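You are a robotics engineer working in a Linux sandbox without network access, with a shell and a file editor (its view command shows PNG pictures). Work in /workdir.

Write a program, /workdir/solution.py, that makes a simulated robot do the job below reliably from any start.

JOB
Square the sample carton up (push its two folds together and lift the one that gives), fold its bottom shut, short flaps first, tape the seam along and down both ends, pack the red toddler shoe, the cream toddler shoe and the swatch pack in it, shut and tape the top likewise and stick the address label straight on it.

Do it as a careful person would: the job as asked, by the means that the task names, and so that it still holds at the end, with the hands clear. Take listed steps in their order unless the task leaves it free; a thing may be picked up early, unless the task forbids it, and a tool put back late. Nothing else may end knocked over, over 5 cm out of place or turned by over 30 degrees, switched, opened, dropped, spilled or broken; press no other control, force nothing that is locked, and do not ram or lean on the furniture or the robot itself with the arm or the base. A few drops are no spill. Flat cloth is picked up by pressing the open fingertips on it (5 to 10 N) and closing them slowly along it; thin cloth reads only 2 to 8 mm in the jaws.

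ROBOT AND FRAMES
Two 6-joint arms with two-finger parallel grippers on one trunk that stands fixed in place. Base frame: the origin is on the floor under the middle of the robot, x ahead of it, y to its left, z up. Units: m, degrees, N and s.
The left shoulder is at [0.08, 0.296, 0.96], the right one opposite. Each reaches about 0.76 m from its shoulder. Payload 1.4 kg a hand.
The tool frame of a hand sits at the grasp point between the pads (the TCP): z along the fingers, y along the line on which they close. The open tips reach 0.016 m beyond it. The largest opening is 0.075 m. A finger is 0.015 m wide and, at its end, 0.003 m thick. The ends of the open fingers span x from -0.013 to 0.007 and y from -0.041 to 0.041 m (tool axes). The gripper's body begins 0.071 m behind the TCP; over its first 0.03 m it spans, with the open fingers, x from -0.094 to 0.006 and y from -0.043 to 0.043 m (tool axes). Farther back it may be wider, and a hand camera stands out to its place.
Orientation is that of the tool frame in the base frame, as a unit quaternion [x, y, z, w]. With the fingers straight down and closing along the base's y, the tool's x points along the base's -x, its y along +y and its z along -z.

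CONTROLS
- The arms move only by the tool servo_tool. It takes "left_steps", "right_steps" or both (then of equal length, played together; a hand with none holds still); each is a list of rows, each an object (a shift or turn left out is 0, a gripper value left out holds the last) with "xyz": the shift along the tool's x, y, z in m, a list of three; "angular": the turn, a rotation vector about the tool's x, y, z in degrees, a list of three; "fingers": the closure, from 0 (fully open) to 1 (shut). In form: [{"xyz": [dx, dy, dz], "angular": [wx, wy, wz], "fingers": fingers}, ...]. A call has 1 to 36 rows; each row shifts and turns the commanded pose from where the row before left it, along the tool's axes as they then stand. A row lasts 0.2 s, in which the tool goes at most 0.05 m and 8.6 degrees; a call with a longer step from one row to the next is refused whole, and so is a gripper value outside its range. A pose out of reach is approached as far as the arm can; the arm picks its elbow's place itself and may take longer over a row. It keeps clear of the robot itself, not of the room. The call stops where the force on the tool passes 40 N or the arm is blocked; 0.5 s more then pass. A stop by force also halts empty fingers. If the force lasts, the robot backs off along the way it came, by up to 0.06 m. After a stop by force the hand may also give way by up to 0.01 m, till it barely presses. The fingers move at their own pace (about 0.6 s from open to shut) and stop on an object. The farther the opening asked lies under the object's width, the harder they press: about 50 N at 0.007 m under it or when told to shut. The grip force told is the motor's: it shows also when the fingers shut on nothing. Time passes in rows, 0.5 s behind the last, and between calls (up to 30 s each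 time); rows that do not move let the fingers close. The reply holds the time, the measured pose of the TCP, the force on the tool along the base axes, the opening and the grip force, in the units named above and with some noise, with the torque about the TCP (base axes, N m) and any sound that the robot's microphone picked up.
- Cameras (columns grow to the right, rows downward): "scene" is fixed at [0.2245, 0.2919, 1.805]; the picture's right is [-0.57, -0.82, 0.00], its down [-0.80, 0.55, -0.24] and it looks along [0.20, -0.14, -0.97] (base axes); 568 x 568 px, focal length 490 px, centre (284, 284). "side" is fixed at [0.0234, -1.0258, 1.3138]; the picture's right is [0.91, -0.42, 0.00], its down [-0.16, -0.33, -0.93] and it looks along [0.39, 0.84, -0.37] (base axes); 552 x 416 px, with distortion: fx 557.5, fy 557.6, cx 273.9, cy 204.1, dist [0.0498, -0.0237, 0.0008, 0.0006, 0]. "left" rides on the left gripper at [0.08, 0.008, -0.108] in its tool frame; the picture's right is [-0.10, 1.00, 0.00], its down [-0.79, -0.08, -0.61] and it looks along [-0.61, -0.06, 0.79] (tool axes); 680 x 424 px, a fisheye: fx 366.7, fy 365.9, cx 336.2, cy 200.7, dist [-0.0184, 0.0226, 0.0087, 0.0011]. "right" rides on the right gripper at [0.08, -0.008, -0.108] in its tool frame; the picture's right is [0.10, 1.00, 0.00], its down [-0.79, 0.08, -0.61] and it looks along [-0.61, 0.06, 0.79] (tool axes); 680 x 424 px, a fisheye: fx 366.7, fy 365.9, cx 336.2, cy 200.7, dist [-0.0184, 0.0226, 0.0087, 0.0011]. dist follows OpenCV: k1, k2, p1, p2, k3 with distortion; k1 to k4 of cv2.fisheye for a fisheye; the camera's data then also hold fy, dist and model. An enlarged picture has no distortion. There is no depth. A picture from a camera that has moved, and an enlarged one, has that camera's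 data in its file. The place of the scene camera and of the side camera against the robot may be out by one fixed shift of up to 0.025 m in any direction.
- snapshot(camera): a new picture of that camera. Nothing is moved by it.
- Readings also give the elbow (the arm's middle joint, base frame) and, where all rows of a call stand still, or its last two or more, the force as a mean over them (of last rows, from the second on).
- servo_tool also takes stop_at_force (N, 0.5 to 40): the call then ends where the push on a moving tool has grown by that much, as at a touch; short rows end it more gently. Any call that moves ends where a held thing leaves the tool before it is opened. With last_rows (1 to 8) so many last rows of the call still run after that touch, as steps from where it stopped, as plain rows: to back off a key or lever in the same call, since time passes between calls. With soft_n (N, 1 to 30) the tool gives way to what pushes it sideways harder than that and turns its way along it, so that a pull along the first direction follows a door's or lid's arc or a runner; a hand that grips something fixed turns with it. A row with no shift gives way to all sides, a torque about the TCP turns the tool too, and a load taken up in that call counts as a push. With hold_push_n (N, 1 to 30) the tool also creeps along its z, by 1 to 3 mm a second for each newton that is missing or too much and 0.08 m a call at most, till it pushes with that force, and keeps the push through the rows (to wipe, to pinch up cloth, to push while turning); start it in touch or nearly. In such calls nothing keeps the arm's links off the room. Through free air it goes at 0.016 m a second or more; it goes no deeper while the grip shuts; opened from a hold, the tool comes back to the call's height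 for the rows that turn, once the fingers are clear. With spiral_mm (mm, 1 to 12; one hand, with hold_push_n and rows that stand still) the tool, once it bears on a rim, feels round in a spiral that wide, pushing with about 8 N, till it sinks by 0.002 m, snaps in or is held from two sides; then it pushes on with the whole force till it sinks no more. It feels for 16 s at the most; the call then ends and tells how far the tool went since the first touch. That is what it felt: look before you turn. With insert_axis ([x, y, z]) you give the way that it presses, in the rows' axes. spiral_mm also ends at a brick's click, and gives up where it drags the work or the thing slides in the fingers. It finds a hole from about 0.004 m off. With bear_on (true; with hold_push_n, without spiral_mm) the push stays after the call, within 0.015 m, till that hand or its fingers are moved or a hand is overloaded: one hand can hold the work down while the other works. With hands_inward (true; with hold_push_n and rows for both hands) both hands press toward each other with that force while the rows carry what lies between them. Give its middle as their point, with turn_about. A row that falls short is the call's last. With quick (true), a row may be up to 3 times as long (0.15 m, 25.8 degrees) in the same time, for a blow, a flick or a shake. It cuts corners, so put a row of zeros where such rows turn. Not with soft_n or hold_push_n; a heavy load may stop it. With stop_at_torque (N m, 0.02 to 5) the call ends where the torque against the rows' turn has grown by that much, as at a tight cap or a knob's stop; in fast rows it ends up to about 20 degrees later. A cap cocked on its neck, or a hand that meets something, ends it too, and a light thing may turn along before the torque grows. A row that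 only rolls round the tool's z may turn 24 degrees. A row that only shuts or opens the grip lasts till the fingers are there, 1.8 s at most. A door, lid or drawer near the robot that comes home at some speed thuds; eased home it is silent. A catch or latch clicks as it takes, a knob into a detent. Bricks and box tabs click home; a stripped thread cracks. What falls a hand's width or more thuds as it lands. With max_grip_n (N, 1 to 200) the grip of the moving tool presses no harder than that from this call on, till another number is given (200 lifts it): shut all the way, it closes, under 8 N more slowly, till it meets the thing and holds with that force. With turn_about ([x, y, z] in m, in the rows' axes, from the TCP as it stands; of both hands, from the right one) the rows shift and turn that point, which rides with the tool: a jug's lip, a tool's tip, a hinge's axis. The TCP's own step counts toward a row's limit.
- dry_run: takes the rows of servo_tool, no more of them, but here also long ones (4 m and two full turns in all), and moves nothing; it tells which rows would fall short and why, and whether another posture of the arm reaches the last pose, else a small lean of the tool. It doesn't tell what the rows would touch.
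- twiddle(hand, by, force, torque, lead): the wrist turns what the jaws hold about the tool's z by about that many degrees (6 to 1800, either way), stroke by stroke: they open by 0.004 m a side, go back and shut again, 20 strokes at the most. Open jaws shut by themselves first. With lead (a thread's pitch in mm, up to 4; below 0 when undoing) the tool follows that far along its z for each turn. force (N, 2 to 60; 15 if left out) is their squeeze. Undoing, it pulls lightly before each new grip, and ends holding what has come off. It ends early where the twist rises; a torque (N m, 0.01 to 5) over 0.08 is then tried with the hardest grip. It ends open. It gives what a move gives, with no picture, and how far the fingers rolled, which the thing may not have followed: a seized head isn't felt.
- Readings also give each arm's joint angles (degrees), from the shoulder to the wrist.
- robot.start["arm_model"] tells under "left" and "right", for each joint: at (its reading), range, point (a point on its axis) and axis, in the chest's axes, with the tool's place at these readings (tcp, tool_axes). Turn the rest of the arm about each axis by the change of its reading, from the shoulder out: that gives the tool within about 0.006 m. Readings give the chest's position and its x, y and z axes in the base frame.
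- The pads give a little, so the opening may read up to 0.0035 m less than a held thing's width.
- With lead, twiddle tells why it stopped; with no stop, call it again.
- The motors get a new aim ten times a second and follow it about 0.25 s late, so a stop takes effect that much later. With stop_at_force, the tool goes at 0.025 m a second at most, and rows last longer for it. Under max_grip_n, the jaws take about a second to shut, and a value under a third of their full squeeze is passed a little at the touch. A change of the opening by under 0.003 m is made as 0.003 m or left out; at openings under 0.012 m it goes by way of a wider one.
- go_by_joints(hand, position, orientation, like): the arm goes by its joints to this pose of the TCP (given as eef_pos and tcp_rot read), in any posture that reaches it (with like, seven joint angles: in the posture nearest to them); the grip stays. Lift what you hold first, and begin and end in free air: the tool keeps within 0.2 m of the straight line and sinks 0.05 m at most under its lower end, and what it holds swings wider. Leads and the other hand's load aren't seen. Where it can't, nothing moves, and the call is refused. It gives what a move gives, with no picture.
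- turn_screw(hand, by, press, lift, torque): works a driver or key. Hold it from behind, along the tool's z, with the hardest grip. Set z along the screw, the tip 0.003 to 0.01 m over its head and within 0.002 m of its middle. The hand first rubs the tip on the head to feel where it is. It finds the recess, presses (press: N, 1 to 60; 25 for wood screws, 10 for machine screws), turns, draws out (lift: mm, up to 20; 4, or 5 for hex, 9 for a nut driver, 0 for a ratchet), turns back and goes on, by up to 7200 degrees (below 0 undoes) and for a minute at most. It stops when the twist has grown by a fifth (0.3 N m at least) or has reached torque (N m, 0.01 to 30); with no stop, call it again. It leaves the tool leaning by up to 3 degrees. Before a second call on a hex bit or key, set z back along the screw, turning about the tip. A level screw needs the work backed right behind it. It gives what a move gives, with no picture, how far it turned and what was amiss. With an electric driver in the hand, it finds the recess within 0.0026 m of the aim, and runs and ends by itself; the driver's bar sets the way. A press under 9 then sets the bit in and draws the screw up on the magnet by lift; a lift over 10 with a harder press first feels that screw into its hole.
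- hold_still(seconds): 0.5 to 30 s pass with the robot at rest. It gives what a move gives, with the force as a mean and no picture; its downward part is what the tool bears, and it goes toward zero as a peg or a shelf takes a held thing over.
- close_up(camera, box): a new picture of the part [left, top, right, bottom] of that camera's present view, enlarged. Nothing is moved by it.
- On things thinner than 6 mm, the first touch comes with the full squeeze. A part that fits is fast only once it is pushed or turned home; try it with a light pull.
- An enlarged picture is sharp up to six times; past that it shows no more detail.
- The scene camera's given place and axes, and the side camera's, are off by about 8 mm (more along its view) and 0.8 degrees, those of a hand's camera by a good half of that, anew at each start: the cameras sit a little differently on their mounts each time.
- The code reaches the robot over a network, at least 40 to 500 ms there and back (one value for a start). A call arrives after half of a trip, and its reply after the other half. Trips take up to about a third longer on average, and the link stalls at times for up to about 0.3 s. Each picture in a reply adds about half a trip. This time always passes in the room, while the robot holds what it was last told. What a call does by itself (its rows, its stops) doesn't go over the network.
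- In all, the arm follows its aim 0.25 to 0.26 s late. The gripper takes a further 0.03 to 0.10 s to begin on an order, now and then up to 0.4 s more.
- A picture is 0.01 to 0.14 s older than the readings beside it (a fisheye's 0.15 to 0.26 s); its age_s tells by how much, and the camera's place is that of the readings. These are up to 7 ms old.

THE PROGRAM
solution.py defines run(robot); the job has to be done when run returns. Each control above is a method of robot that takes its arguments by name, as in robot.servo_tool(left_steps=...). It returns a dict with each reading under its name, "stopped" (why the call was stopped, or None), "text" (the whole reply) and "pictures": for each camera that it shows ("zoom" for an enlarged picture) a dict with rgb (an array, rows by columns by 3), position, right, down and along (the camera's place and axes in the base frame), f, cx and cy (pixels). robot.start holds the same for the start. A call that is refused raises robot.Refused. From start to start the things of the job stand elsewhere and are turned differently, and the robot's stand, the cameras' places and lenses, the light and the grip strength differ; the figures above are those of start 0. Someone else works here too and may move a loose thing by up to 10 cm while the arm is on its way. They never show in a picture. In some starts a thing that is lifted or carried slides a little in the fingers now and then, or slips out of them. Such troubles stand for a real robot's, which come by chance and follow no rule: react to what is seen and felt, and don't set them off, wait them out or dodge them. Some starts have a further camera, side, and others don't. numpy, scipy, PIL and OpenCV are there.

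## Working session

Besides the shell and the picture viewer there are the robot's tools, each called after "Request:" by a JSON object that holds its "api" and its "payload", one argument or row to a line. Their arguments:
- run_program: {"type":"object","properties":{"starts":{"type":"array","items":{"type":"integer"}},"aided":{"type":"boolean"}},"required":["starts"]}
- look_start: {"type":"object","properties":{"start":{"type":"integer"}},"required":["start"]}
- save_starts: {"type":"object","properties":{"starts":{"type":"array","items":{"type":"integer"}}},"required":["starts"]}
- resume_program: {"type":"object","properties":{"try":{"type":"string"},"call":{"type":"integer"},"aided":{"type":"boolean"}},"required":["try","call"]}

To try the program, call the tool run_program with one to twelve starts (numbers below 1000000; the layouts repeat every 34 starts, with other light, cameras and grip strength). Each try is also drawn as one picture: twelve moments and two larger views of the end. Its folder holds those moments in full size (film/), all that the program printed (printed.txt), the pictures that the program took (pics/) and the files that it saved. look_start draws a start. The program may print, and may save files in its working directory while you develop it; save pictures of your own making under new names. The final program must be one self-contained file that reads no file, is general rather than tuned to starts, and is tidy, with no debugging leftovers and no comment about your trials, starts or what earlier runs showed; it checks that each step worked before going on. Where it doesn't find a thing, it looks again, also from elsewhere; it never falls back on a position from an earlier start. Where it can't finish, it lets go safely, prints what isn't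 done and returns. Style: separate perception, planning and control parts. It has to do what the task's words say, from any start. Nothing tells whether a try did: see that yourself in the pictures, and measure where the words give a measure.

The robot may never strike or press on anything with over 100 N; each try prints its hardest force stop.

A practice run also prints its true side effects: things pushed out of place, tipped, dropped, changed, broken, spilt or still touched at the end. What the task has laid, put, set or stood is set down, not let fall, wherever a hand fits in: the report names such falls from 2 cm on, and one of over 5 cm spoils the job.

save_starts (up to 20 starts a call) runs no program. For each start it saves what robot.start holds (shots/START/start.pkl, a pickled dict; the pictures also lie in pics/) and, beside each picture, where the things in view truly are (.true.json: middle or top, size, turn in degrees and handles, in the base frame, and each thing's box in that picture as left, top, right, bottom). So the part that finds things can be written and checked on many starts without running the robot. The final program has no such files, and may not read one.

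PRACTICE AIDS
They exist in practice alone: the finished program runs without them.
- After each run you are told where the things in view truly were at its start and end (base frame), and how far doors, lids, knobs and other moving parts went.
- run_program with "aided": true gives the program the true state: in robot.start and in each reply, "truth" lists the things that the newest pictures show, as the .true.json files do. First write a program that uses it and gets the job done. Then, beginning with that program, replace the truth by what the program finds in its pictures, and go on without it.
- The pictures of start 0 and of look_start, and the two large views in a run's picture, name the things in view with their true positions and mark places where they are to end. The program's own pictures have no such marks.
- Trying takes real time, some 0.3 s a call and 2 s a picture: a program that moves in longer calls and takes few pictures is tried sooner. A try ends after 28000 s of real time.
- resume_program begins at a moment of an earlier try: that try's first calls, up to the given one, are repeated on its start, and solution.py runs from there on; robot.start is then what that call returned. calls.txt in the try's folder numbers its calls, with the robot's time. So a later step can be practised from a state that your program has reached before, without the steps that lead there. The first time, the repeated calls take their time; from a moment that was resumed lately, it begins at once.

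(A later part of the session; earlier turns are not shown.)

```bash
cd /workdir && cat src/b_perception.py
```

```text
# ======================================================================================================
# PERCEPTION
# ======================================================================================================

BOX_EDGES = [(a, a + bit) for a in range(8) for bit in (1, 2, 4) if not a & bit]


class View:
    """A picture with its camera."""

    def __init__(self, picture):
        self.rgb = np.asarray(picture['rgb'], np.uint8)
        self.origin = np.array(picture['position'], float)
        self.axes = np.column_stack([picture['right'], picture['down'], picture['along']])
        self.focus = np.array([picture['f'], picture.get('fy', picture['f'])], float)
        self.middle = np.array([picture['cx'], picture['cy']], float) - 0.5
        self.fisheye = picture['dist'] if picture.get('model') == 'fisheye' else None

    def placed(self, origin, axes):
        view = copy.copy(self)
        view.origin, view.axes = origin, axes
        return view

    def project(self, points):
        local = (np.asarray(points) - self.origin) @ self.axes
        if self.fisheye is None:
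            return self.middle + self.focus * local[..., :2] / local[..., 2:]
        radius = np.linalg.norm(local[..., :2], axis=-1, keepdims=True) + 1e-9
        angle = np.arctan2(radius, local[..., 2:]).clip(0, 1.4)
        angle = angle * np.polyval([*self.fisheye[::-1], 1], angle ** 2)
        return self.middle + self.focus * local[..., :2] * angle / radius

    def on_level(self, pixels, z):
        """Where the rays through pixels of an undistorted picture meet the level z."""
        flat = (np.asarray(pixels, float) - self.middle) / self.focus
        rays = np.concatenate([flat, np.ones_like(flat[..., :1])], -1) @ self.axes.T
        return self.origin + rays * (z - self.origin[2]) / rays[..., 2:]

    def pixel_size(self, point):
        return np.linalg.norm(point - self.origin, axis=-1) / self.focus[0]

    def shows(self, pixels):
        return ((pixels > 3) & (pixels < np.array(self.rgb.shape[1::-1]) - 4)).all(-1)

    def silhouette(self, boxes):
        image = np.zeros(self.rgb.shape[:2], np.uint8)
        for box in boxes:
            points = self.project(box.corners() if self.fisheye is None else edge_points([box]))
            cv2.fillConvexPoly(image, cv2.convexHull(np.round(points * 16).astype(np.int32)), 1, shift=4)
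        return image > 0


def edge_points(boxes, count=10):
    ends = np.array([box.corners() for box in boxes])[:, BOX_EDGES]
    share = ((np.arange(count) + 0.5) / count)[:, None]
    return (ends[:, :, :1] * (1 - share) + ends[:, :, 1:] * share).reshape(-1, 3)


def disc(radius):
    return cv2.getStructuringElement(cv2.MORPH_ELLIPSE, (2 * max(1, round(radius)) + 1,) * 2)


def morph(mask, operation, radius):
    return cv2.morphologyEx(mask.astype(np.uint8), operation, disc(radius)) > 0


def blobs(mask):
    """The connected parts of a mask with their holes filled, largest first."""
    contours = cv2.findContours(mask.astype(np.uint8), cv2.RETR_EXTERNAL, cv2.CHAIN_APPROX_NONE)[0]
    for contour in sorted(contours, key=cv2.contourArea, reverse=True):
        yield cv2.drawContours(np.zeros(mask.shape, np.uint8), [contour], 0, 1, -1) > 0


def signed_distance(mask):
    inside, outside = (cv2.distanceTransform(part.astype(np.uint8), cv2.DIST_L2, 5) for part in (mask, ~mask))
    return np.where(mask, 0.5 - inside, outside - 0.5).clip(-1000, 1000).astype(float)


def sample(image, pixels):
    return map_coordinates(image, np.moveaxis(pixels[..., ::-1], -1, 0), order=1, mode='nearest')


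def outline_of(view, boxes):
    """Which of the boxes' edge points lie on their outline in the view."""
    pixels = view.project(edge_points(boxes))
    return view.shows(pixels) & (sample(signed_distance(view.silhouette(boxes)), pixels) > -1.3)


def table_white(view):
    """The table's colour in a view."""
    spots = np.stack(np.meshgrid(np.arange(0.3, 0.68, 0.01), np.arange(-0.5, 0.55, 0.01), [TABLE]), -1).reshape(-1, 3)
    pixels = view.project(spots)
    columns, rows = pixels[view.shows(pixels)].astype(int).T
    colours = view.rgb[rows, columns].astype(float)
    if len(colours) < 50:
        raise Trouble('the table is not in view')
    low, high = np.percentile(colours[:, 2], (70, 92))
    return np.median(colours[(colours[:, 2] >= low) & (colours[:, 2] <= high)], axis=0)


class Look:
    """A view with its colours against the table's (how red, yellow and bright) and the part that the arms hide."""

    def __init__(self, view, white, balls=()):
        self.view = view
        level = (cv2.GaussianBlur(view.rgb.astype(np.float32), (0, 0), 0.7) + 2) / (white + 2)
        self.red = np.log(level[..., 0] / level[..., 1])
        self.yellow = np.log(level[..., 1] / level[..., 2])
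        self.bright = level[..., 1]
        warm = self.red + self.yellow
        self.brown = (warm > 0.27) & (self.red > 0.3 * self.yellow) & (self.red < 1.5 * self.yellow) & (self.bright > 0.12)
        self.card = self.brown & (warm < 0.85) & (self.bright > 0.2)
        self.reddish = (self.red > 0.35) & (self.yellow < 0.35 * self.red)
        self.blue = (self.yellow < -0.2) & (self.red < 0.05)
        self.dark = (self.bright < 0.45) & (np.abs(self.red) + np.abs(self.yellow) < 0.3) | (self.bright < 0.1)
        hidden = np.zeros(self.red.shape, np.uint8)
        for ball in balls:
            centre = np.clip(view.project(ball[:3]), -1e5, 1e5).astype(int)
            cv2.circle(hidden, tuple(centre.tolist()), int((ball[3] + 0.012) / view.pixel_size(ball[:3])), 1, -1)
        self.hidden = hidden > 0

    def patches(self, mask, z, least=0.0):
        """Each connected part of a mask, with the rectangle that it covers on the level z: (part, place, length, width)."""
        for part in blobs(mask):
            contour = max(cv2.findContours(part.astype(np.uint8), cv2.RETR_EXTERNAL, cv2.CHAIN_APPROX_NONE)[0], key=len)
            points = self.view.on_level(contour[:, 0], z)[:, :2].astype(np.float32)
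            if cv2.contourArea(points) < least:
                return
            centre, size, angle = cv2.minAreaRect(points * 1000)
            place = Placed(np.array([centre[0] / 1000, centre[1] / 1000, z]), angle + 90 * (size[1] > size[0]))
            yield part, place, max(size) / 1000, min(size) / 1000

    def clean(self, mask, specks=0.0, gaps=0.0):
        """A mask without specks and gaps up to these radii."""
        size = (self.view.origin[2] - TABLE - 0.05) / self.view.focus[0]
        if specks:
            mask = morph(mask, cv2.MORPH_OPEN, specks / size)
        return morph(mask, cv2.MORPH_CLOSE, gaps / size) if gaps else mask

    def at(self, image, points):
        return sample(image.astype(float), self.view.project(np.array(points)))

    def fit(self, mask, model, count, reach=0.012):
        """Fits the outline of model(x), a list of boxes, to a mask; gives x and the share of the outline that agrees."""
        distance, x = signed_distance(mask), np.zeros(count)
        size = self.view.pixel_size(model(x)[0].centre)
        for scale in (reach, reach / 3, 0.0015):
            outline = outline_of(self.view, model(x))
            seen = outline & (self.at(self.hidden, edge_points(model(x))) < 0.5)
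            if seen.sum() <= 0.45 * outline.sum():
                return x, 0.0

            def misfit(x):
                return self.at(distance, edge_points(model(x))[seen]) * size / scale

            x = least_squares(lambda x: np.r_[misfit(x), 0.02 * x], x, loss='cauchy', max_nfev=15, ftol=1e-3).x
        return x, float(np.mean(np.abs(misfit(x)) < 2.2))


def nudged(thing, x):
    """A thing shifted by x[0] and x[1] mm and turned by x[2] degrees."""
    return thing.moved(x[0] / 1000, x[1] / 1000, x[2])


def in_reach(place):
    return 0.15 < place.centre[0] < 0.78 and abs(place.centre[1]) < 0.68


def find_flat_carton(look):
    mask = look.clean(look.card, 0.002, 0.005)
    for _, place, length, width in look.patches(look.clean(mask, 0.02), TABLE + 0.01, 0.05):
        if abs(length - 2 * FlatCarton.HALF) < 0.04 and abs(width - HEIGHT - 2 * FLAP) < 0.04:
            def slot_brightness(flat):
                return min(look.at(look.bright, [flat.spot(along, across, TABLE + 0.012) for across in (-0.11, -0.08, 0.08, 0.11)]).mean()
                           for along in WIDTH - flat.HALF + np.arange(-0.02, 0.02, 0.001))

            flat = min((FlatCarton(place.centre, wrap(place.heading + half)) for half in (0, 180)), key=slot_brightness)
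            x, agreement = look.fit(mask, lambda x: nudged(flat, x).boxes(), 3)
            if agreement > 0.6:
                return nudged(flat, x)
    return None


def find_carton(look, expected):
    """The flat or squared carton, in the state and roughly at the place expected."""
    sheared = isinstance(expected, Carton) and expected.lower == OPEN
    mask = look.clean(look.brown if isinstance(expected, Carton) else look.card, 0.002, 0.005)
    mask = np.any([part for part, *_ in look.patches(mask, TABLE, 0.003)] or [mask], axis=0)

    def varied(start, x):
        return replace(nudged(start, x), shear=start.shear + x[3]) if sheared else nudged(start, x)

    def middle(image):
        return look.view.on_level(np.argwhere(image).mean(0)[::-1], TABLE + 0.1)

    bulk = next(blobs(look.clean(mask, 0.03)), None)
    if bulk is None:
        return None
    dx, dy, _ = middle(bulk) - middle(look.view.silhouette(expected.boxes()))
    for start in [expected] + [expected.moved(dx, dy, turned) for turned in (0, 15, -15, 35, -35, 60, -60, 90)]:
        x, agreement = look.fit(mask, lambda x: varied(start, x).boxes(), 3 + sheared)
        covered = look.view.silhouette(varied(start, x).boxes()) & ~look.hidden
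        if agreement > 0.62 and mask[covered].mean() > 0.9:
            return varied(start, x)
    return None


def find_gun(look):
    parts = [patch for patch in look.patches(look.clean(look.reddish, 0.002), TABLE + 0.04, 0.001) if in_reach(patch[1])]
    hubs = [place for _, place, length, width in parts if 0.06 < width and length < 0.095]
    for (part, place, length, width), hub in itertools.product(parts, hubs):
        ahead, aside, _ = (hub.centre - place.centre) @ place.axes
        if 0.09 < length < 0.15 and width < 0.04 and 0.09 < abs(ahead) < 0.15 and 0.005 < aside * np.sign(ahead) < 0.045:
            heading = wrap(place.heading + 180 * (ahead < 0))
            gun = Gun(place.centre - yaw(heading) @ Gun.HANDLE, heading)
            x, agreement = look.fit(part, lambda x: nudged(gun, x).handle(), 3, reach=0.006)
            if agreement > 0.6:
                return nudged(gun, x)
    return None


def as_shoe(look, mask, mark=None):
    """The part of a mask that has the size of a shoe and covers the mark."""
    for part, place, length, width in look.patches(mask, TABLE + 0.02, 0.0035):
        if 0.125 < length < 0.16 and 0.041 < width < 0.068 and in_reach(place) and (mark is None or part[mark].mean() > 0.8):
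            points = look.view.on_level(np.argwhere(part)[:, ::-1], TABLE + 0.02)[:, :2]
            shoe = Shoe(place.centre, heading_of(np.linalg.eigh(np.cov(points.T))[1][:, 1]))
            return replace(shoe, centre=shoe.centre + shoe.across * ((points.mean(0) - shoe.centre[:2]) @ shoe.across[:2]))
    return None


def find_red_shoe(look):
    upper = look.reddish & (look.yellow < -0.03)
    insole = look.brown & look.clean(upper, gaps=0.025)
    return as_shoe(look, look.clean(look.clean(upper | insole, gaps=0.004), 0.004))


def find_cream_shoe(look):
    """Its brown insole tells where it is; a little more yellow than the table, or a sharp edge, tells its outline."""
    yellow = cv2.GaussianBlur(look.yellow, (0, 0), 1.5)
    edge = np.abs(cv2.GaussianBlur(look.bright, (0, 0), 3) - look.bright)
    for insole, place, length, width in look.patches(look.clean(look.brown, 0.002, 0.002), TABLE + 0.025, 0.0005):
        rim = morph(insole, cv2.MORPH_DILATE, 0.008 / look.view.pixel_size(place.centre)) & ~insole
        if length < 0.095 and width < 0.045 and length > 1.6 * width and in_reach(place) and look.reddish[rim].mean() < 0.1:
            table = np.median(look.at(yellow, place.centre + turn(UP, np.arange(0, 360, 10)) @ (0.07, 0, 0)))
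            for step, sharp in itertools.product((0.04, 0.03, 0.055, 0.022), (0.06, 0.035)):
                shoe = as_shoe(look, look.clean(np.any(list(itertools.islice(blobs(look.clean(
                    (yellow > table + step) | (edge > sharp) | insole, gaps=0.002)), 12)), axis=0), 0.007), insole)
                if shoe:
                    return shoe
    return None


def find_swatch(look):
    """The pack is blue at both ends of its white band."""
    mask = look.clean(look.blue, 0.002)
    ends = [patch for patch in look.patches(mask, TABLE + Swatch.SIZE[2], 0.0003) if in_reach(patch[1]) and patch[2] < 0.09]
    for first, second in itertools.combinations_with_replacement(ends, 2):
        hull = cv2.convexHull(np.argwhere(first[0] | second[0])[:, ::-1].astype(np.int32))
        both = cv2.fillConvexPoly(np.zeros(mask.shape, np.uint8), hull, 1)
        _, place, length, width = next(look.patches(both, TABLE + Swatch.SIZE[2]))
        if abs(length - Swatch.SIZE[0]) < 0.012 and abs(width - Swatch.SIZE[1]) < 0.012:
            return Swatch(place.centre, place.heading)
    return None


def find_label_on_feeder(look):
    """The label is the bright tongue that reaches into the dark top of the feeder."""
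    top = TABLE + Label.FEEDER_HEIGHT
    dark = look.clean(look.dark, 0.004)
    for part, place, length, width in look.patches(dark, top, 0.004):
        if not (length < 0.19 and width > 0.1 and in_reach(place)):
            continue
        hull = cv2.fillConvexPoly(np.zeros(dark.shape, np.uint8), cv2.convexHull(np.argwhere(part)[:, ::-1].astype(np.int32)), 1)
        for _, tongue, _, _ in look.patches(look.clean((hull > 0) & ~part, 0.01), top, 0.004):
            labels = [Label(tongue.centre, wrap(tongue.heading + quarter)) for quarter in (0, 90, 180, 270)]
            label = min(labels, key=lambda label: look.at(part, [label.spot(out, aside, top) for out in (0.046, 0.051, 0.056)
                                                                 for aside in (-0.02, 0, 0.02)]).mean())
            label = replace(label, centre=label.spot(0.012, 0, top))
            free_end = look.view.silhouette([label.block((0.025, 0.1), (-0.07, 0.07), 0.074, 0.076)])
            shown = copy.copy(look)
            shown.hidden = look.hidden | free_end
            x, agreement = shown.fit(~part, lambda x: nudged(label, x).sheet(), 3, reach=0.006)
            if agreement > 0.75:
                return nudged(label, x)
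    return None


def find_label_on_carton(look, expected):
    white = (look.red + look.yellow < 0.1) & (look.bright > 0.6)
    mask = look.clean(look.clean(white, gaps=0.004), 0.004)
    x, agreement = look.fit(mask, lambda x: nudged(expected, x).sheet(), 3)
    return nudged(expected, x) if agreement > 0.55 else None


def find_table_edge(look):
    """The table's front edge, as x = slope * y + offset."""
    xs, ys = np.arange(0.55, 0.1, -0.004), np.arange(-0.26, 0.1, 0.02)
    covered = look.clean((look.bright > 0.62) | look.brown | look.reddish, gaps=0.01)
    ends = np.array([xs[np.argmin(np.r_[look.at(covered, [(x, y, TABLE) for x in xs[:-1]]) > 0.5, False])] for y in ys])
    slope = np.median((ends[8:] - ends[:-8]) / (ys[8:] - ys[:-8]))
    return slope, np.median(ends - slope * ys)


def taped(look, middle, run, aside, spots):
    """For spots along a line on the carton: whether they differ in colour from the bare card at both sides."""
    def colour(spot, offsets):
        points = [middle + run * (spot + along) + aside * offset for along in (-0.003, 0.003) for offset in offsets]
        return np.array([np.median(look.at(image, points)) for image in (look.red, look.yellow, 0.5 * np.log(look.bright))])

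    return [bool(np.linalg.norm(colour(spot, (-0.012, -0.008, 0.008, 0.012)) - colour(spot, (-0.05, -0.042, 0.042, 0.05))) > 0.06)
            for spot in spots]


def find_fingertips(looks, camera):
    """The open fingertips in a hand's camera (placed in the tool frame): the top of what is dark in all of its looks."""
    fingers = morph(np.max([look.bright for look in looks], axis=0) < 0.42, cv2.MORPH_OPEN, 1)
    expected = camera.project(Calibration.FINGERTIPS)
    rows, columns = np.nonzero(np.any([part for part in itertools.islice(blobs(fingers), 2) if part[-60:].any()] or [fingers], axis=0))
    tips = []
    for column, _ in expected:
        near = np.abs(columns - column) < 70
        if not near.any():
            return None
        end = near & (rows < rows[near].min() + 3)
        tips.append((columns[end].mean(), rows[near].min() - 0.5))
    return np.array(tips) if np.abs(tips - expected).max() < 65 else None


class Calibration:
    """Finds the errors of the arms' readings and of the cameras' places from the flat carton's outline in many looks."""
    FINGERTIPS = np.array([[0.005, -0.039, 0.016], [0.005, 0.039, 0.016]])
    FLAT_SPREAD = [0.03, 0.03, 3]
    SCENE_SPREAD = [0.014] * 3 + [0.6] * 3
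    HAND_SPREAD = [0.8, 0.8, 0.8, 2.5, 2.5, 2.5] + [0.006] * 3 + [0.005, 0.005, 0.011] + [0.4] * 3

    def __init__(self, flat, scene_look, hand_looks):
        """hand_looks holds for each hand a list of (look, joint angles)."""
        self.start, self.scene_look, self.hand_looks = flat, scene_look, hand_looks
        self.spread = np.array(self.FLAT_SPREAD + self.SCENE_SPREAD + self.HAND_SPREAD * 2)
        self.cameras, self.tips = {}, {}
        for hand, looks in hand_looks.items():
            view, (tcp, axes, _, _) = looks[0][0].view, forward(hand, looks[0][1])
            self.cameras[hand] = view.placed(axes.T @ (view.origin - tcp), axes.T @ view.axes)
            self.tips[hand] = find_fingertips([look for look, _ in looks], self.cameras[hand])
        self.looks = [scene_look] + [look for hand in SIDE for look, _ in hand_looks[hand]]
        self._unpack(np.zeros(len(self.spread)))
        self.distances = [signed_distance(self._carton_mask(look)) for look in self.looks]

    def _carton_mask(self, look):
        expected = look.view.silhouette(self.start.boxes())
        mask = morph(morph(look.card, cv2.MORPH_OPEN, 3), cv2.MORPH_CLOSE, 5)
        return np.any([part for part in itertools.islice(blobs(mask), 4) if expected[part].mean() > 0.4] or [mask], axis=0)

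    def _unpack(self, x):
        flat, scene, *hands = np.split(x * self.spread, (3, 9, 24))
        self.flat = self.start.moved(*flat)
        self.scene_error = scene[:3], from_rotvec(scene[3:])
        view = self.scene_look.view
        self.views = [view.placed(view.origin + scene[:3], self.scene_error[1] @ view.axes)]
        self.arm_error, self.tip_misfit = {}, []
        for hand, values in zip(SIDE, hands):
            offsets, shift, slide, twist = np.split(values, (6, 9, 12))
            self.arm_error[hand] = offsets, shift
            camera = self.cameras[hand]
            camera = camera.placed(camera.origin + camera.axes @ slide, camera.axes @ from_rotvec(twist))
            tcps, frames, _, _ = forward(hand, np.array([joints for _, joints in self.hand_looks[hand]]) + offsets)
            self.views += [camera.placed(tcp + shift + axes @ camera.origin, axes @ camera.axes) for tcp, axes in zip(tcps, frames)]
            if self.tips[hand] is not None:
                self.tip_misfit.append((camera.project(self.FINGERTIPS) - self.tips[hand]).ravel() / 3)

    def solve(self):
        """Sets flat, scene_error and arm_error; gives the share of all outlines that agrees."""
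        x = np.zeros(len(self.spread))
        covers = [signed_distance(morph(look.dark, cv2.MORPH_OPEN, 5) | look.hidden) for look in self.looks]
        for scale in (40, 20, 8, 3, 1.5):
            points = edge_points(self.flat.boxes())
            chosen = [outline_of(view, self.flat.boxes()) & (sample(cover, view.project(points)) > min(scale, 15) + 3)
                      for view, cover in zip(self.views, covers)]

            def misfit(x):
                self._unpack(x)
                points = edge_points(self.flat.boxes())
                return np.concatenate([sample(distance, view.project(points[seen]))
                                       for view, distance, seen in zip(self.views, self.distances, chosen)])

            def residuals(x):
                off = misfit(x)
                return np.concatenate([0.25 * off / np.sqrt(1 + (off / scale) ** 2) / max(1, scale / 4), *self.tip_misfit, x])

            x = least_squares(residuals, x, max_nfev=8, ftol=2e-3).x
            off = misfit(x)
        return float(np.mean(np.abs(off) < 2.5))
```

```bash
cd /workdir && cat dev/e7a.py dev/e8a.py dev/e9a.py dev/e10a.py dev/e11a.py dev/xlabel.py dev/pl.py dev/rec.py mk.sh
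```

```text
import os
START=int(os.getcwd().split('start')[-1]) if 'start' in os.getcwd() else 0
END=np.array([0,0,0.016])
def tip(p,R,g=1,f=None,at=END): return (np.array(p)-R@at,R,g,f)
def cs(a): return math.cos(math.radians(a)),math.sin(math.radians(a))
def square(b,over=158,L0=24):
    o,ex,ey=flat_frame(b)
    R0=rot(ex,10)@frame(-UP,y=-ex); lean=lambda a: rot(ey,a)@R0
    b.at['left']=b.at['right']=END
    at=lambda h: b.pose(h)[0]+b.pose(h)[1]@b.at[h]
    rt=lambda p,l,f=None: tip(p,lean(l),1,f,b.at['right']); lt=lambda p,l,f=None: tip(p,lean(-l),1,f)
    pl=o-ex*(0.12+0.012); pr=o+ex*(0.29+0.016)
    b.move(left=lt(pl+UP*0.14,0),right=rt(pr+UP*0.14,0))
    b.move(left=lt(pl+UP*0.015,0),right=rt(pr+UP*0.015,0),v=0.02)
    b.move(left=lt(pl,0,-UP*2),right=rt(pr,0,-UP*2),v=0.005,free=False)
    pl=o-ex*0.115; pr=o+ex*0.298
    b.move(left=lt(pl,L0,ex*6-UP*2),right=rt(pr,0,-ex*6-UP*2),v=0.005,free=False); b.show()
    pl=pl+ex*((at('left')-pl)@ex); d=ex*((at('right')-pr)@ex); pr=pr+d; o=o+d
    b.move(left=[lt(pl,L0,ex*10-UP*2)]*2,right=[rt(pr,0,-ex*10),rt(pr+UP*.02,0,-ex*10+UP*2)],v=.005,free=False)
    for f in (16,20,24,28):
        if b.T['left wall']['now']>5: break
        b.move(left=(None,None,1,ex*f-UP*2),right=(None,None,1,-ex*f+UP*1),free=False); b.show(f)
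    def way(a,f,lr,ll,dz=-.004):
        c,s=cs(a); sh=ex*0.12*np.clip((a-55)/35,0,1)*(dz>0)
        F=(ex+UP*.17*s/(.24+.17*c))*f
        return lt(pl+sh+(UP*.015+ex*.015*c/s if a>=55 and dz>0 else 0),ll,F),rt(o+sh+ex*(.126+.17*c)+UP*(dz+.17*s),lr,-F)
    def go(*st):
        w=[way(*x) for x in st]; b.move(left=[x[0] for x in w],right=[x[1] for x in w],v=0.012,free=False); b.show(st[-1][0])
    go((14,max(f,20),0,L0),(20,17,0,L0),(30,12,0,L0)); go((42,7,0,L0),(55,3,0,L0),(70,2,0,L0),(80,1.5,0,L0))
    go((60,0,0,L0),(40,0,0,L0),(25,0,0,L0),(15,0,0,L0))
    b.at['right']=np.array([0,0.008,-.016]); c,s=cs(20); fold=o+ex*(.126+.17*c)+UP*(.006+.17*s)
    b.move(right=[(b.des['right'][0]+ex*.015,None),rt(fold+ex*.012,0)],left=lt(pl-ex*.006,L0),v=.01,free=False); b.show('low')
    z=.007; o=o-ex*.004
    go((22,3,0,L0,z),(35,2.5,0,L0,z),(48,2,0,L0,z),(55,1.5,-5,L0,z))
    go((65,1.5,-12,L0,z),(78,1.5,-22,28,z),(90,1.5,-32,35,z)); go((97,1.5,-35,38,z))
    b.look(o+ex*0.12+UP*.08,0.27)
    top=at('right'); c0,s0=cs(95)
    def arc(a,lr,pre):
        c,s=cs(a); return rt(top+.17*(ex*(c-c0)+UP*(s-s0)),lr,-(ex*c+UP*s)*pre+(UP*c-ex*s)*1.1)
    b.move(right=arc(95,-35,3),free=False); b.show('top')
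    b.move(left=[lt(pl+ex*.09+UP*.04,38,UP*0),lt(pl-ex*.06+UP*.13,20)],v=.02,free=False); b.show('left out')
    b.move(right=[arc(110,-35,2),arc(125,-30,1.5)],v=.012,free=False); b.show(125)
    b.move(right=[arc(140,-20,1)],v=.012,free=False); b.show(140)
    b.move(right=[arc(150,-15,.5)],v=.012,free=False); b.show(150)
    b.look(o+ex*0.12+UP*.08,0.27)
    b.move(right=[arc(x,-15,0) for x in (140,125,110)],v=.015,free=False); b.by('right',UP*.07+ex*.03,push=UP*0); b.show('rel')
def tumble(b,c,X,to,f=11,p0=113,p1=200,top=0.915,ln=42):
    Y=np.cross(UP,X); b.at['left']=b.at['right']=END
    def both(*st,**kw):
        b.move(**{h:[tip(c-X*s*(.125+gap),rot(X,180-ph)@rot(Y,-s*ln)@frame(-UP,y=-X),1,X*s*ff) for c,ph,gap,ff in st] for h,s in SIDE.items()},**kw)
    both((c+UP*.13,p0+25,.06,0)); both((c,p0,.02,0),v=.02); b.show('beside')
    both((c,p0,0,0),(c,p0,0,f/2),(c,p0,0,f),v=.007,free=False); b.show('squeeze'); b.look(c,.27)
    mid=lambda t,z:np.r_[(c+(to-c)*t)[:2],z]
    for st in ((c+UP*.02,p0,0,f),(mid(0,top-.02),p0,0,f),(mid(.5,top),p0+30,0,f),(mid(.75,top),p0+50,0,f),(mid(1,top),p1-15,0,f),(mid(1,to[2]+.02),p1,0,f)):
        both(st,v=.015,w=5,free=False); b.show(st[1]); cshow(b); b.zoom('side',to,.22)
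    both((to-UP*.004,p1,0,f),v=.005,free=False); b.show('down')
    both((to,p1,0,0),(to,p1,.04,0),(to+UP*.03,p1-20,.08,0),v=.012,free=False); b.show('free')
def part2(robot):
    b=Bot(robot); square(b)
    b.by('left',[0,.03,.07]); b.show('up'); b.wait(1); b.show('rest')
    o,X,Y,Z,t=carton(b); c,s=cs(t); X=unit(X*[1,1,0])
    tumble(b,o+.085*(X*c+Z*s),X,np.array([.41,-.06,.876])); print(carton(b)); b.look([.41,-.06,.876],.27)
    return b
def cshow(b):
    o,X,Y,Z,t=carton(b); c,s=cs(t); print('      centre',(o+.085*(X*c+Z*s)).round(3),'X',X.round(2),'Y',Y.round(2))
def box(b):
    o,X,Y,Z,t=carton(b); c,s=cs(t); X=unit(X*[1,1,0]); return o+.085*(X*c+Z*s)+Z*.0018,X,np.cross(UP,X)
def shorts(b,c,X,Y,zh,over=(90,120,140)):
    def wp(s,a,r=.055,off=.006):
        ca,sa=cs(a); I=X*s; u=UP*ca+I*sa; n=UP*sa-I*ca; cl,sl=cs(np.interp(a,[0,135],[42,15]))
        return tip(np.r_[c[:2],zh]-I*.12+u*r+n*off,frame(-UP*cl+I*sl+Y*.15,x=-I),at=np.array([.005,0,.016]))
    def both(aa,**kw): b.move(**{h:[wp(s,*a) for a in aa] for h,s in SIDE.items()},**kw)
    both([(0,.06,.06)],joint=True); both([(0,.055,.02)]); b.show('beside'); last=0
    for o in over:
        both([(a,) for a in np.linspace(last,o,7)],v=.012,free=False); b.show(o); last=o
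    b.look(np.r_[c[:2],zh],.2)
    both([(110,),(90,),(90,.04,.04),(30,.09,.04),(0,.07,.06)],v=.015,free=False); b.show('rel'); b.wait(2); b.show('wait',[])
def part3(robot):
    b=part2(robot); c,X,Y=box(b); shorts(b,c,X,Y,.9226)
    return b
def tipat(b,h): return b.pose(h)[0]+b.pose(h)[1]@b.at[h]
def shorts2(b,c,X,Y,zh):
    at=np.array([.005,0,.016]); b.at['left']=b.at['right']=at
    def wp(s,a,f=0,r=.055,off=.004):
        ca,sa=cs(a); I=X*s; u=UP*ca+I*sa; n=UP*sa-I*ca; cl,sl=cs(np.interp(a,[0,135,160],[42,15,8]))
        return tip(np.r_[c[:2],zh]-I*.12+u*r+n*off,frame(-UP*cl+I*sl+Y*.15,x=-I),1,-n*f,at=at)
    def both(aa,**kw): b.move(**{h:[wp(s,*a) for a in aa] for h,s in SIDE.items()},**kw)
    both([(50,0,.055,.02)]); both([(60,0),(90,2.5),(120,4),(140,4.5),(160,4.5)],v=.012,free=False); b.show(140)
    b.wait(15); b.show('held')
    both([(135,3),(110,1),(90,0),(90,0,.04,.04),(30,0,.09,.04),(0,0,.07,.06)],v=.015,free=False); b.show('rel'); b.wait(2); b.show('wait',[])
def longs(b,c,X,Y,zh):
    b.at['left']=b.at['right']=END
    def wp(s,a,f=0,r=.065,off=.006):
        ca,sa=cs(a); I=Y*s; u=UP*ca+I*sa; n=UP*sa-I*ca; cl,sl=cs(42)
        R=rot(X,np.interp(a,[0,90],[30,25] if s>0 else [15,5]))@frame(-UP*cl+X*s*sl,x=-X*s)
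        return tip(np.r_[c[:2],zh]-I*.085+u*r+n*off-X*s*.01,R,1,-n*f)
    def both(aa,**kw): b.move(**{h:[wp(s,*a) for a in aa] for h,s in SIDE.items()},**kw)
    b.move(**{h:(b.des[h][0]+UP*.04,None) for h in HANDS})
    both([(0,0,.105,.025)]); both([(0,0,.062,.025)],v=.015); b.show('beside'); b.look(np.r_[c[:2],zh],.2)
    for aa in ([(0,0),(3,3),(8,5.5),(15,8)],[(30,8.5)],[(45,8)],[(60,7)],[(75,6)],[(90,6)]):
        both(aa,v=.01,free=False); b.show(aa[-1])
    b.look(np.r_[c[:2],zh],.2)
    both([(75,2),(50,0),(30,0),(20,0)],v=.012,free=False); b.show('rel')
    both([(45,0),(60,2),(75,4),(90,6)],v=.012,free=False); b.wait(25); b.show('held')
    both([(75,2),(50,0),(30,0),(20,0)],v=.012,free=False); b.show('rel'); b.look(np.r_[c[:2],zh],.2)
def part4(robot):
    b=part3(robot); c,X,Y=box(b); shorts2(b,c,X,Y,.9226); c,X,Y=box(b); longs(b,c,X,Y,.926); cshow(b)
    return b
def gshow(b,tag,h='left'):
    p,R=b.pose(h); G=R@b.Rg.T; o=p-G@b.pg; s=''
    if 'red tape gun' in b.fresh:
        t=b.T['red tape gun']; c=o-G@ROLLER; hd=c+G@[-0.0935,-0.0175,0]
        s=f"dc={np.round((np.array(t['centre'])-c)*1000)} dh={np.round((np.array(t['handles'][0])-hd)*1000)}"
    c,X,Y=b.box; b.show(tag); print('      roller sYz',np.round(np.array([(c-o)@X,(o-c)@Y,o[2]-.93])*1000),s,[n for n in b.fresh if 'tape' in n and 'gun' not in n])
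def part5(robot):
    b=part4(robot); c,X,Y=b.box=box(b); top=np.r_[c[:2],.930]
    Rh=rot(X,10)@frame(-UP*cs(35)[0]-X*cs(35)[1],x=X); Rh=frame(-UP*cs(35)[0]-X*cs(35)[1],x=X)
    t=b.T['red tape gun']; G=rz(t['yaw']); o=np.array(t['centre'])+G@ROLLER
    b.pg,b.Rg=pg,Rg=gun_grasp(20,-0.058); p=o+G@pg; R=G@Rg
    b.move(left=tip(top-X*.17-Y*.06+UP*.07,b.des['left'][1]),right=tip(top+X*.08+UP*.065,Rh,0))
    b.move(left=(p+UP*.2-X*.02,R,.5),right=tip(top+X*.08+UP*.04,Rh,0)); b.show('over')
    b.move(right=[tip(top+X*.08+UP*.03,Rh,0,UP*0),tip(top+X*.08+UP*.015,Rh,.15,-UP*7),tip(top+X*.08,Rh,.25,-UP*14)],v=.005,free=False); b.show('hold')
    b.snap('left'); t=b.T['red tape gun']; G=rz(t['yaw']); o=np.array(t['centre'])+G@ROLLER; p=o+G@pg; R=G@Rg
    b.at['left']=np.zeros(3); b.move(left=(p+UP*.04,R,.5),v=.02); b.move(left=(p,R,0.5),v=.01); b.grip('left',1); b.wait(.5); gshow(b,'grip')
    for k in (1,2,3,4):
        b.load['left']=(1.35*k,Rg.T@(np.array([0.02,0,0])-ROLLER-pg)); b.move(left=(p+UP*.004*k-X*.003*k,R),free=False); gshow(b,k)
    b.move(right=(None,rot(X,-6)@Rh),free=False); b.show('level')
    b.move(left=[(p+UP*.08-X*.02,R),(p+UP*.2+[-.05,.05,0],R)],v=.015); b.at['left']=-Rg.T@pg
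    def gp(s,z,th,*a):
        G=gun_rot(-X,th); return (top-X*s+UP*z+G@pg,G@Rg,1)+a
    b.gp=gp; b.top=top
    b.move(left=gp(.03,.09,-70),joint=True); gshow(b,'over')
    b.move(left=gp(0,.035,-68),v=.015); gshow(b,'near'); b.look(top+UP*.05,.2)
    return b
def part6(robot):
    b=part5(robot); c,X,Y=b.box; gp=b.gp; top=b.top
    def go(tag,*a,look=True):
        b.move(left=[gp(*x) for x in a],v=.006,w=3,free=False); gshow(b,tag)
        if look: b.look(top-X*.08,.14)
    go('press',(0,.012,-68,UP*0),(0,.012,-68,-UP*8),look=False)
    go('roll',(.06,.012,-68,-UP*8))
    go('roll',(.11,.012,-68,-UP*8),look=False)
    go('span',(.16,.02,-68,-UP*0))
    return b
def gun_back(b,p,R):
    pg,Rg=b.pg,b.Rg; b.at['left']=np.zeros(3)
    b.move(left=(p+UP*.2+[-.05,.05,0],R),joint=True); b.move(left=[(p+UP*.1,R),(p+UP*.015,R)],v=.015); gshow(b,'back')
    for k in (3,2,1,0):
        b.load['left']=(1.35*k,Rg.T@(np.array([0.02,0,0])-ROLLER-pg)); b.move(left=(p+UP*.002*k,R),free=False)
    b.load['left']=None; gshow(b,'down'); b.grip('left',.5); b.move(left=[(p+UP*.1,R),(p+UP*.2+[-.05,.05,0],R)]); gshow(b,'off')
def spin(b,c,X,to,z,f=8):
    b.at['left']=b.at['right']=END
    def wp(s,t,gap,ff,dz=0):
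        a=180*t; Y=rz(-a)@np.cross(UP,X); I=Y*s; cc=np.r_[(c+(to-c)*min(1,t*5))[:2],z+dz]; cl,sl=cs(30)
        Xr=rz(-a)@X*s; out=unit([.3,-s,0])
        zz=unit(-UP+out*.45+I*.3)
        return tip(cc-I*(.089+gap),frame(zz,x=-Xr if 0 else Xr*(1 if s>0 else 1)*SG[s]),1,I*ff)
    def both(*aa,**kw): b.move(**{h:[wp(s,*a) for a in aa] for h,s in SIDE.items()},**kw)
    for h,s in SIDE.items(): print(h,[ik(h,*wp(s,t,0,0)[:2]).round() for t in (0,.5,1)])
    both((0,.03,0,.08),joint=True); both((0,.02,0)); b.show('beside'); both((0,0,0),(0,0,f/2),(0,0,f),v=.007,free=False); b.show('squeeze')
    for t0 in (0,.25,.5,.75):
        both(*[(t,0,f) for t in t0+np.arange(1,10)/36],w=6,free=False); b.show(t0); cshow(b); b.zoom('side',to,.2)
    both((1,0,0),(1,.03,0),(1,.03,0,.08),v=.012,free=False); b.show('free'); cshow(b)
SG={1:1,-1:-1}
def part7(robot):
    b=part5(robot); c,X,Y=b.box; top=b.top; pg,Rg=b.pg,b.Rg
    def gp(s,z,th,f,y=0,yaw=0):
        G=gun_rot(rz(yaw)@-X,th); return (top-X*s+Y*y+UP*z+G@pg,G@Rg,1,f)
    def go(tag,*a,look=False,v=.006,free=False,right=None):
        b.move(left=[gp(*x) for x in a],right=right,v=v,w=3,free=free); gshow(b,tag)
        if look==2: b.look(top,.1)
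    O=UP*0
    go('press',(0,.012,-68,UP*0),(0,.012,-68,-UP*8))
    go('roll',(.06,.012,-68,-UP*8),look=2)
    go('roll',(.11,.012,-68,-UP*8))
    go('round',(.11,.008,-68,-UP*4),(.11,.014,-68,O),(.145,.014,-68,O),(.145,-.018,-68,O),right=(None,None,None,-UP*17))
    go('press',(.134,-.018,-68,O),(.134,-.018,-68,X*4),(.134,-.018,-68,X*8),right=[(None,None,None,-UP*17-X*f) for f in (0,2.5,5)])
    for z in (-.035,-.05,-.065,-.08): go(z,(.134,z,-65,X*8))
    go('off',(.134,-.08,-65,X*4),(.134,-.08,-65,O),(.15,-.075,-68,O),right=[(None,None,None,-UP*17-X*f) for f in (2.5,0)])
    for s in (.2,.22,.24,.26): go('away',(s,-.06,-70-(s-.17)*100,O),v=.015)
    go('up',(.25,.05,-78,O),v=.02)
    G=rz(10); o=np.array([.502,.16,.769])+G@ROLLER; gun_back(b,o+G@pg,G@Rg)
    b.move(right=(None,None,None,-UP*7),free=False); b.move(right=(b.des['right'][0]+UP*.04,None,None,O),v=.005,free=False)
    return b
def part8(robot):
    b=part7(robot); c,X,Y=box(b); b.at['right']=np.zeros(3)
    b.move(left=(np.array([.42,.16,.90]),frame([0,-.1,-1],x=[0,1,0])),right=[(b.des['right'][0]+X*.12,None),([.37,-.43,.88],rot([0,1,0],-20)@DOWN)],joint=True)
    b.snap('left'); b.snap('right'); b.look([.44,-.43,.8],.09)
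    return b
def run(robot):
    b=part8(robot); c,X,Y=b.box; L=b.T['address label']; out=rz(L['yaw'])@[0,-1,0]; g=np.array(L['centre'])+out*.043
    at=b.at['right']=np.array([-.003,0,.012]); R=pinch_rot(out,30,15,1)
    def go(tag,*w,look=0,**kw):
        b.move(right=[tip(*x,at=at) for x in w],**kw); b.show(tag,['right'])
        if look: b.zoom('side',tipat(b,'right'),look)
        L=b.T['address label']; print('      ','address label' in b.fresh,L['centre'],L['yaw'],L['tilt'],L['foot_top_z'])
    b.move(left=(np.array([.36,.25,.95]),DOWN),joint=True)
    go('pre',(g+out*.05+UP*.12,R,.6),joint=True); go('near',(g+out*.04,R,.6)); go('in',(g,R,.6),v=.008,look=.1)
    go('shut',(g,R,.8),(g,R,.9),(g,R,1),(g,R,1),look=.1,free=False)
    go('up',(g+UP*.015+out*.01,R),v=.005,look=.1,free=False)
    go('up',(g+UP*.04+out*.03,R),v=.005,look=.1,free=False)
    go('up',(g+UP*.17+out*.03,R),v=.015,look=.12)
    R2=rz(60)@R; p=np.array([.37,-.14,.932])
    go('over',(p+UP*.05,R2),look=.12)
    go('down',(p+UP*.003,R2),(p+UP*.003,R2,1,-UP*3),v=.005,free=False,look=.1)
    L=b.T['address label']; m=np.array(L['centre']); m[2]=.93; b.at['left']=END; Rl=frame([.1,-.5,-1],x=[0,1,0])
    def lgo(tag,*w,look=0,**kw):
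        b.move(left=[tip(x[0],Rl,1,x[1]) for x in w],**kw); b.show(tag,['left'])
        if look: b.zoom('side',m,look)
        L=b.T['address label']; print('      ','address label' in b.fresh,L['centre'],L['yaw'],L['tilt'],L['foot_top_z'])
    O=UP*0; e=m+[.004,.01,0]
    lgo('over',(e+UP*.04+[0,.1,0],O),(e+UP*.03,O))
    lgo('p0',(e+UP*.002,O),v=.005,free=False)
    lgo('p3',(e,-UP*3),free=False)
    lgo('p6',(e,-UP*6),free=False,look=.1)
    go('open',(p+UP*.008,R2,.85,UP*0),(p+UP*.008,R2,.85),free=False)
    for d in (.01,.02,.035,.05): go('out',(p+UP*.008-unit(R2[:,2]*[1,1,0])*d,R2,.85),v=.005,free=False,look=.1*(d in(.02,.05)))
    lgo('up',(e,O),(e+UP*.03,O),v=.005,free=False,look=.1)
    b.zoom('scene',c,.15)
def vik(s,P,R):
    w=P-R@TIP-np.array([0.06,0.3*s,0.96]); head=np.arctan2(w[...,1],w[...,0]); c,sn=np.cos(head),np.sin(head)
    def un(v): return np.stack([c*v[...,0]+sn*v[...,1],-sn*v[...,0]+c*v[...,1],v[...,2]+0*c],-1)
    z=un(R[...,:,2]); x=un(R[...,:,0])
    side=np.arcsin(np.clip(-z[...,1],-1,1)); pitch=np.arctan2(z[...,0],z[...,2]); pitch=np.where(pitch<-np.pi/4,pitch+2*np.pi,pitch)
    x0=np.stack([np.cos(pitch),0*pitch,-np.sin(pitch)],-1); y0=np.cross(z,x0); roll=np.arctan2((x*y0).sum(-1),(x*x0).sum(-1))
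    r=np.hypot(w[...,0],w[...,1])-.02-L3*np.sin(pitch); v=w[...,2]-L3*np.cos(pitch); cc=(r*r+v*v-L1*L1-L2*L2)/(2*L1*L2)
    b=np.arccos(np.clip(cc,-1,1)); q2=np.degrees(np.arctan2(r,v)-np.arctan2(L2*np.sin(b),L1+L2*np.cos(b))); q3=np.degrees(b)+A2
    q=np.stack([-s*np.degrees(head),q2,q3,np.degrees(pitch)-q2-q3,90-s*np.degrees(side),-s*np.degrees(roll)],-1)
    m=np.minimum(q-LIM[:,0],LIM[:,1]-q); m[...,2]=np.minimum(m[...,2],(L1+L2-.003-np.hypot(r,v))*800)
    j4=np.stack([.06+(r+.02)*c,.3*s+(r+.02)*sn,.96+v],-1)
    return q,m.min(-1),j4
def spheres(o):
    f=[(0,.004,-.02,.007),(-.002,.008,-.05,.01),(-.035,.005,-.02,.007),(-.06,.008,-.048,.01)]
    S=[(x,sg*(o/2+y),z,r) for x,y,z,r in f for sg in (1,-1)]+[(x,y,-.087,.017) for x in (-.08,-.044,-.008) for y in (-.03,.03)]
    return np.array(S+[(-.044,0,-.13,.033),(-.044,0,-.17,.04),(.04,0,-.122,.012),(.092,0,-.124,.024)])
def gap(P,box):
    c,R,h=box; d=np.abs((P-c)@R)-h
    return np.linalg.norm(d.clip(0),axis=-1)+d.max(-1).clip(None,0)
def rate(h,P,R,boxes,o=0):
    q,m,j4=vik(SIDE[h],P,R); S=spheres(o); pts=P[...,None,:]+np.einsum('...ij,kj->...ki',R,S[:,:3])
    pts=np.concatenate([pts,j4[...,None,:]],-2); r=np.r_[S[:,3],.045]
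    cl=pts[...,2]-TABLE
    for bx in boxes: cl=np.minimum(cl,gap(pts,bx))
    return m,(cl-r).min(-1)
SLAB=(np.array([-.03,0,.8]),np.eye(3),np.array([.15,.42,.1]))
def pinch_rot(out,beta,alpha,flip):
    d=rz(beta)@-out; z=d*math.cos(math.radians(alpha))-UP*math.sin(math.radians(alpha))
    return frame(z,y=UP*flip)
import sys as _sys; _out=_sys.stdout
import pickle as _pk, cv2 as _cv
class _Rec:
    def __init__(s,robot,res):
        s._r=robot; s.Refused=robot.Refused; s._f=open('log.pkl','wb'); s._old=[]; s.calls=0
        if res:
            with open('/workdir/'+res[0]+'/log.pkl','rb') as f: s._old=[_pk.load(f) for i in range(int(res[1])+1)]
            _sys.stdout=open('/dev/null','w'); first=s._old.pop(0); s.start=s._code(first[2],False)
        else: s.start=robot.start; first=('start',{},s._code(robot.start,True))
        _pk.dump(first,s._f)
    @staticmethod
    def _code(r,enc):
        f=(lambda a:_cv.imencode('.png',np.asarray(a,np.uint8))[1]) if enc else (lambda a:_cv.imdecode(a,1))
        return {**r,'pictures':{k:{**p,'rgb':f(p['rgb'])} for k,p in r.get('pictures',{}).items()}}
    def __getattr__(s,name):
        def call(**kw):
            if s._old:
                e=s._old.pop(0); assert e[0]==name,(s.calls,e[0],name)
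                if not s._old: _sys.stdout=_out; print('==== live from call',s.calls+1)
                r=s._code(e[2],False)
            else:
                r=getattr(s._r,name)(**kw); e=(name,kw,s._code(r,True))
            s.calls+=1; s.truth=r.get('truth'); _pk.dump(e,s._f); s._f.flush(); return r
        return call
_run=run
def run(robot): _run(_Rec(robot,_RES))
#!/bin/bash
cd /workdir; (cat "$@"; echo "_RES='$RES'.split()"; cat dev/rec.py) > solution.py && python3 -m py_compile solution.py
```

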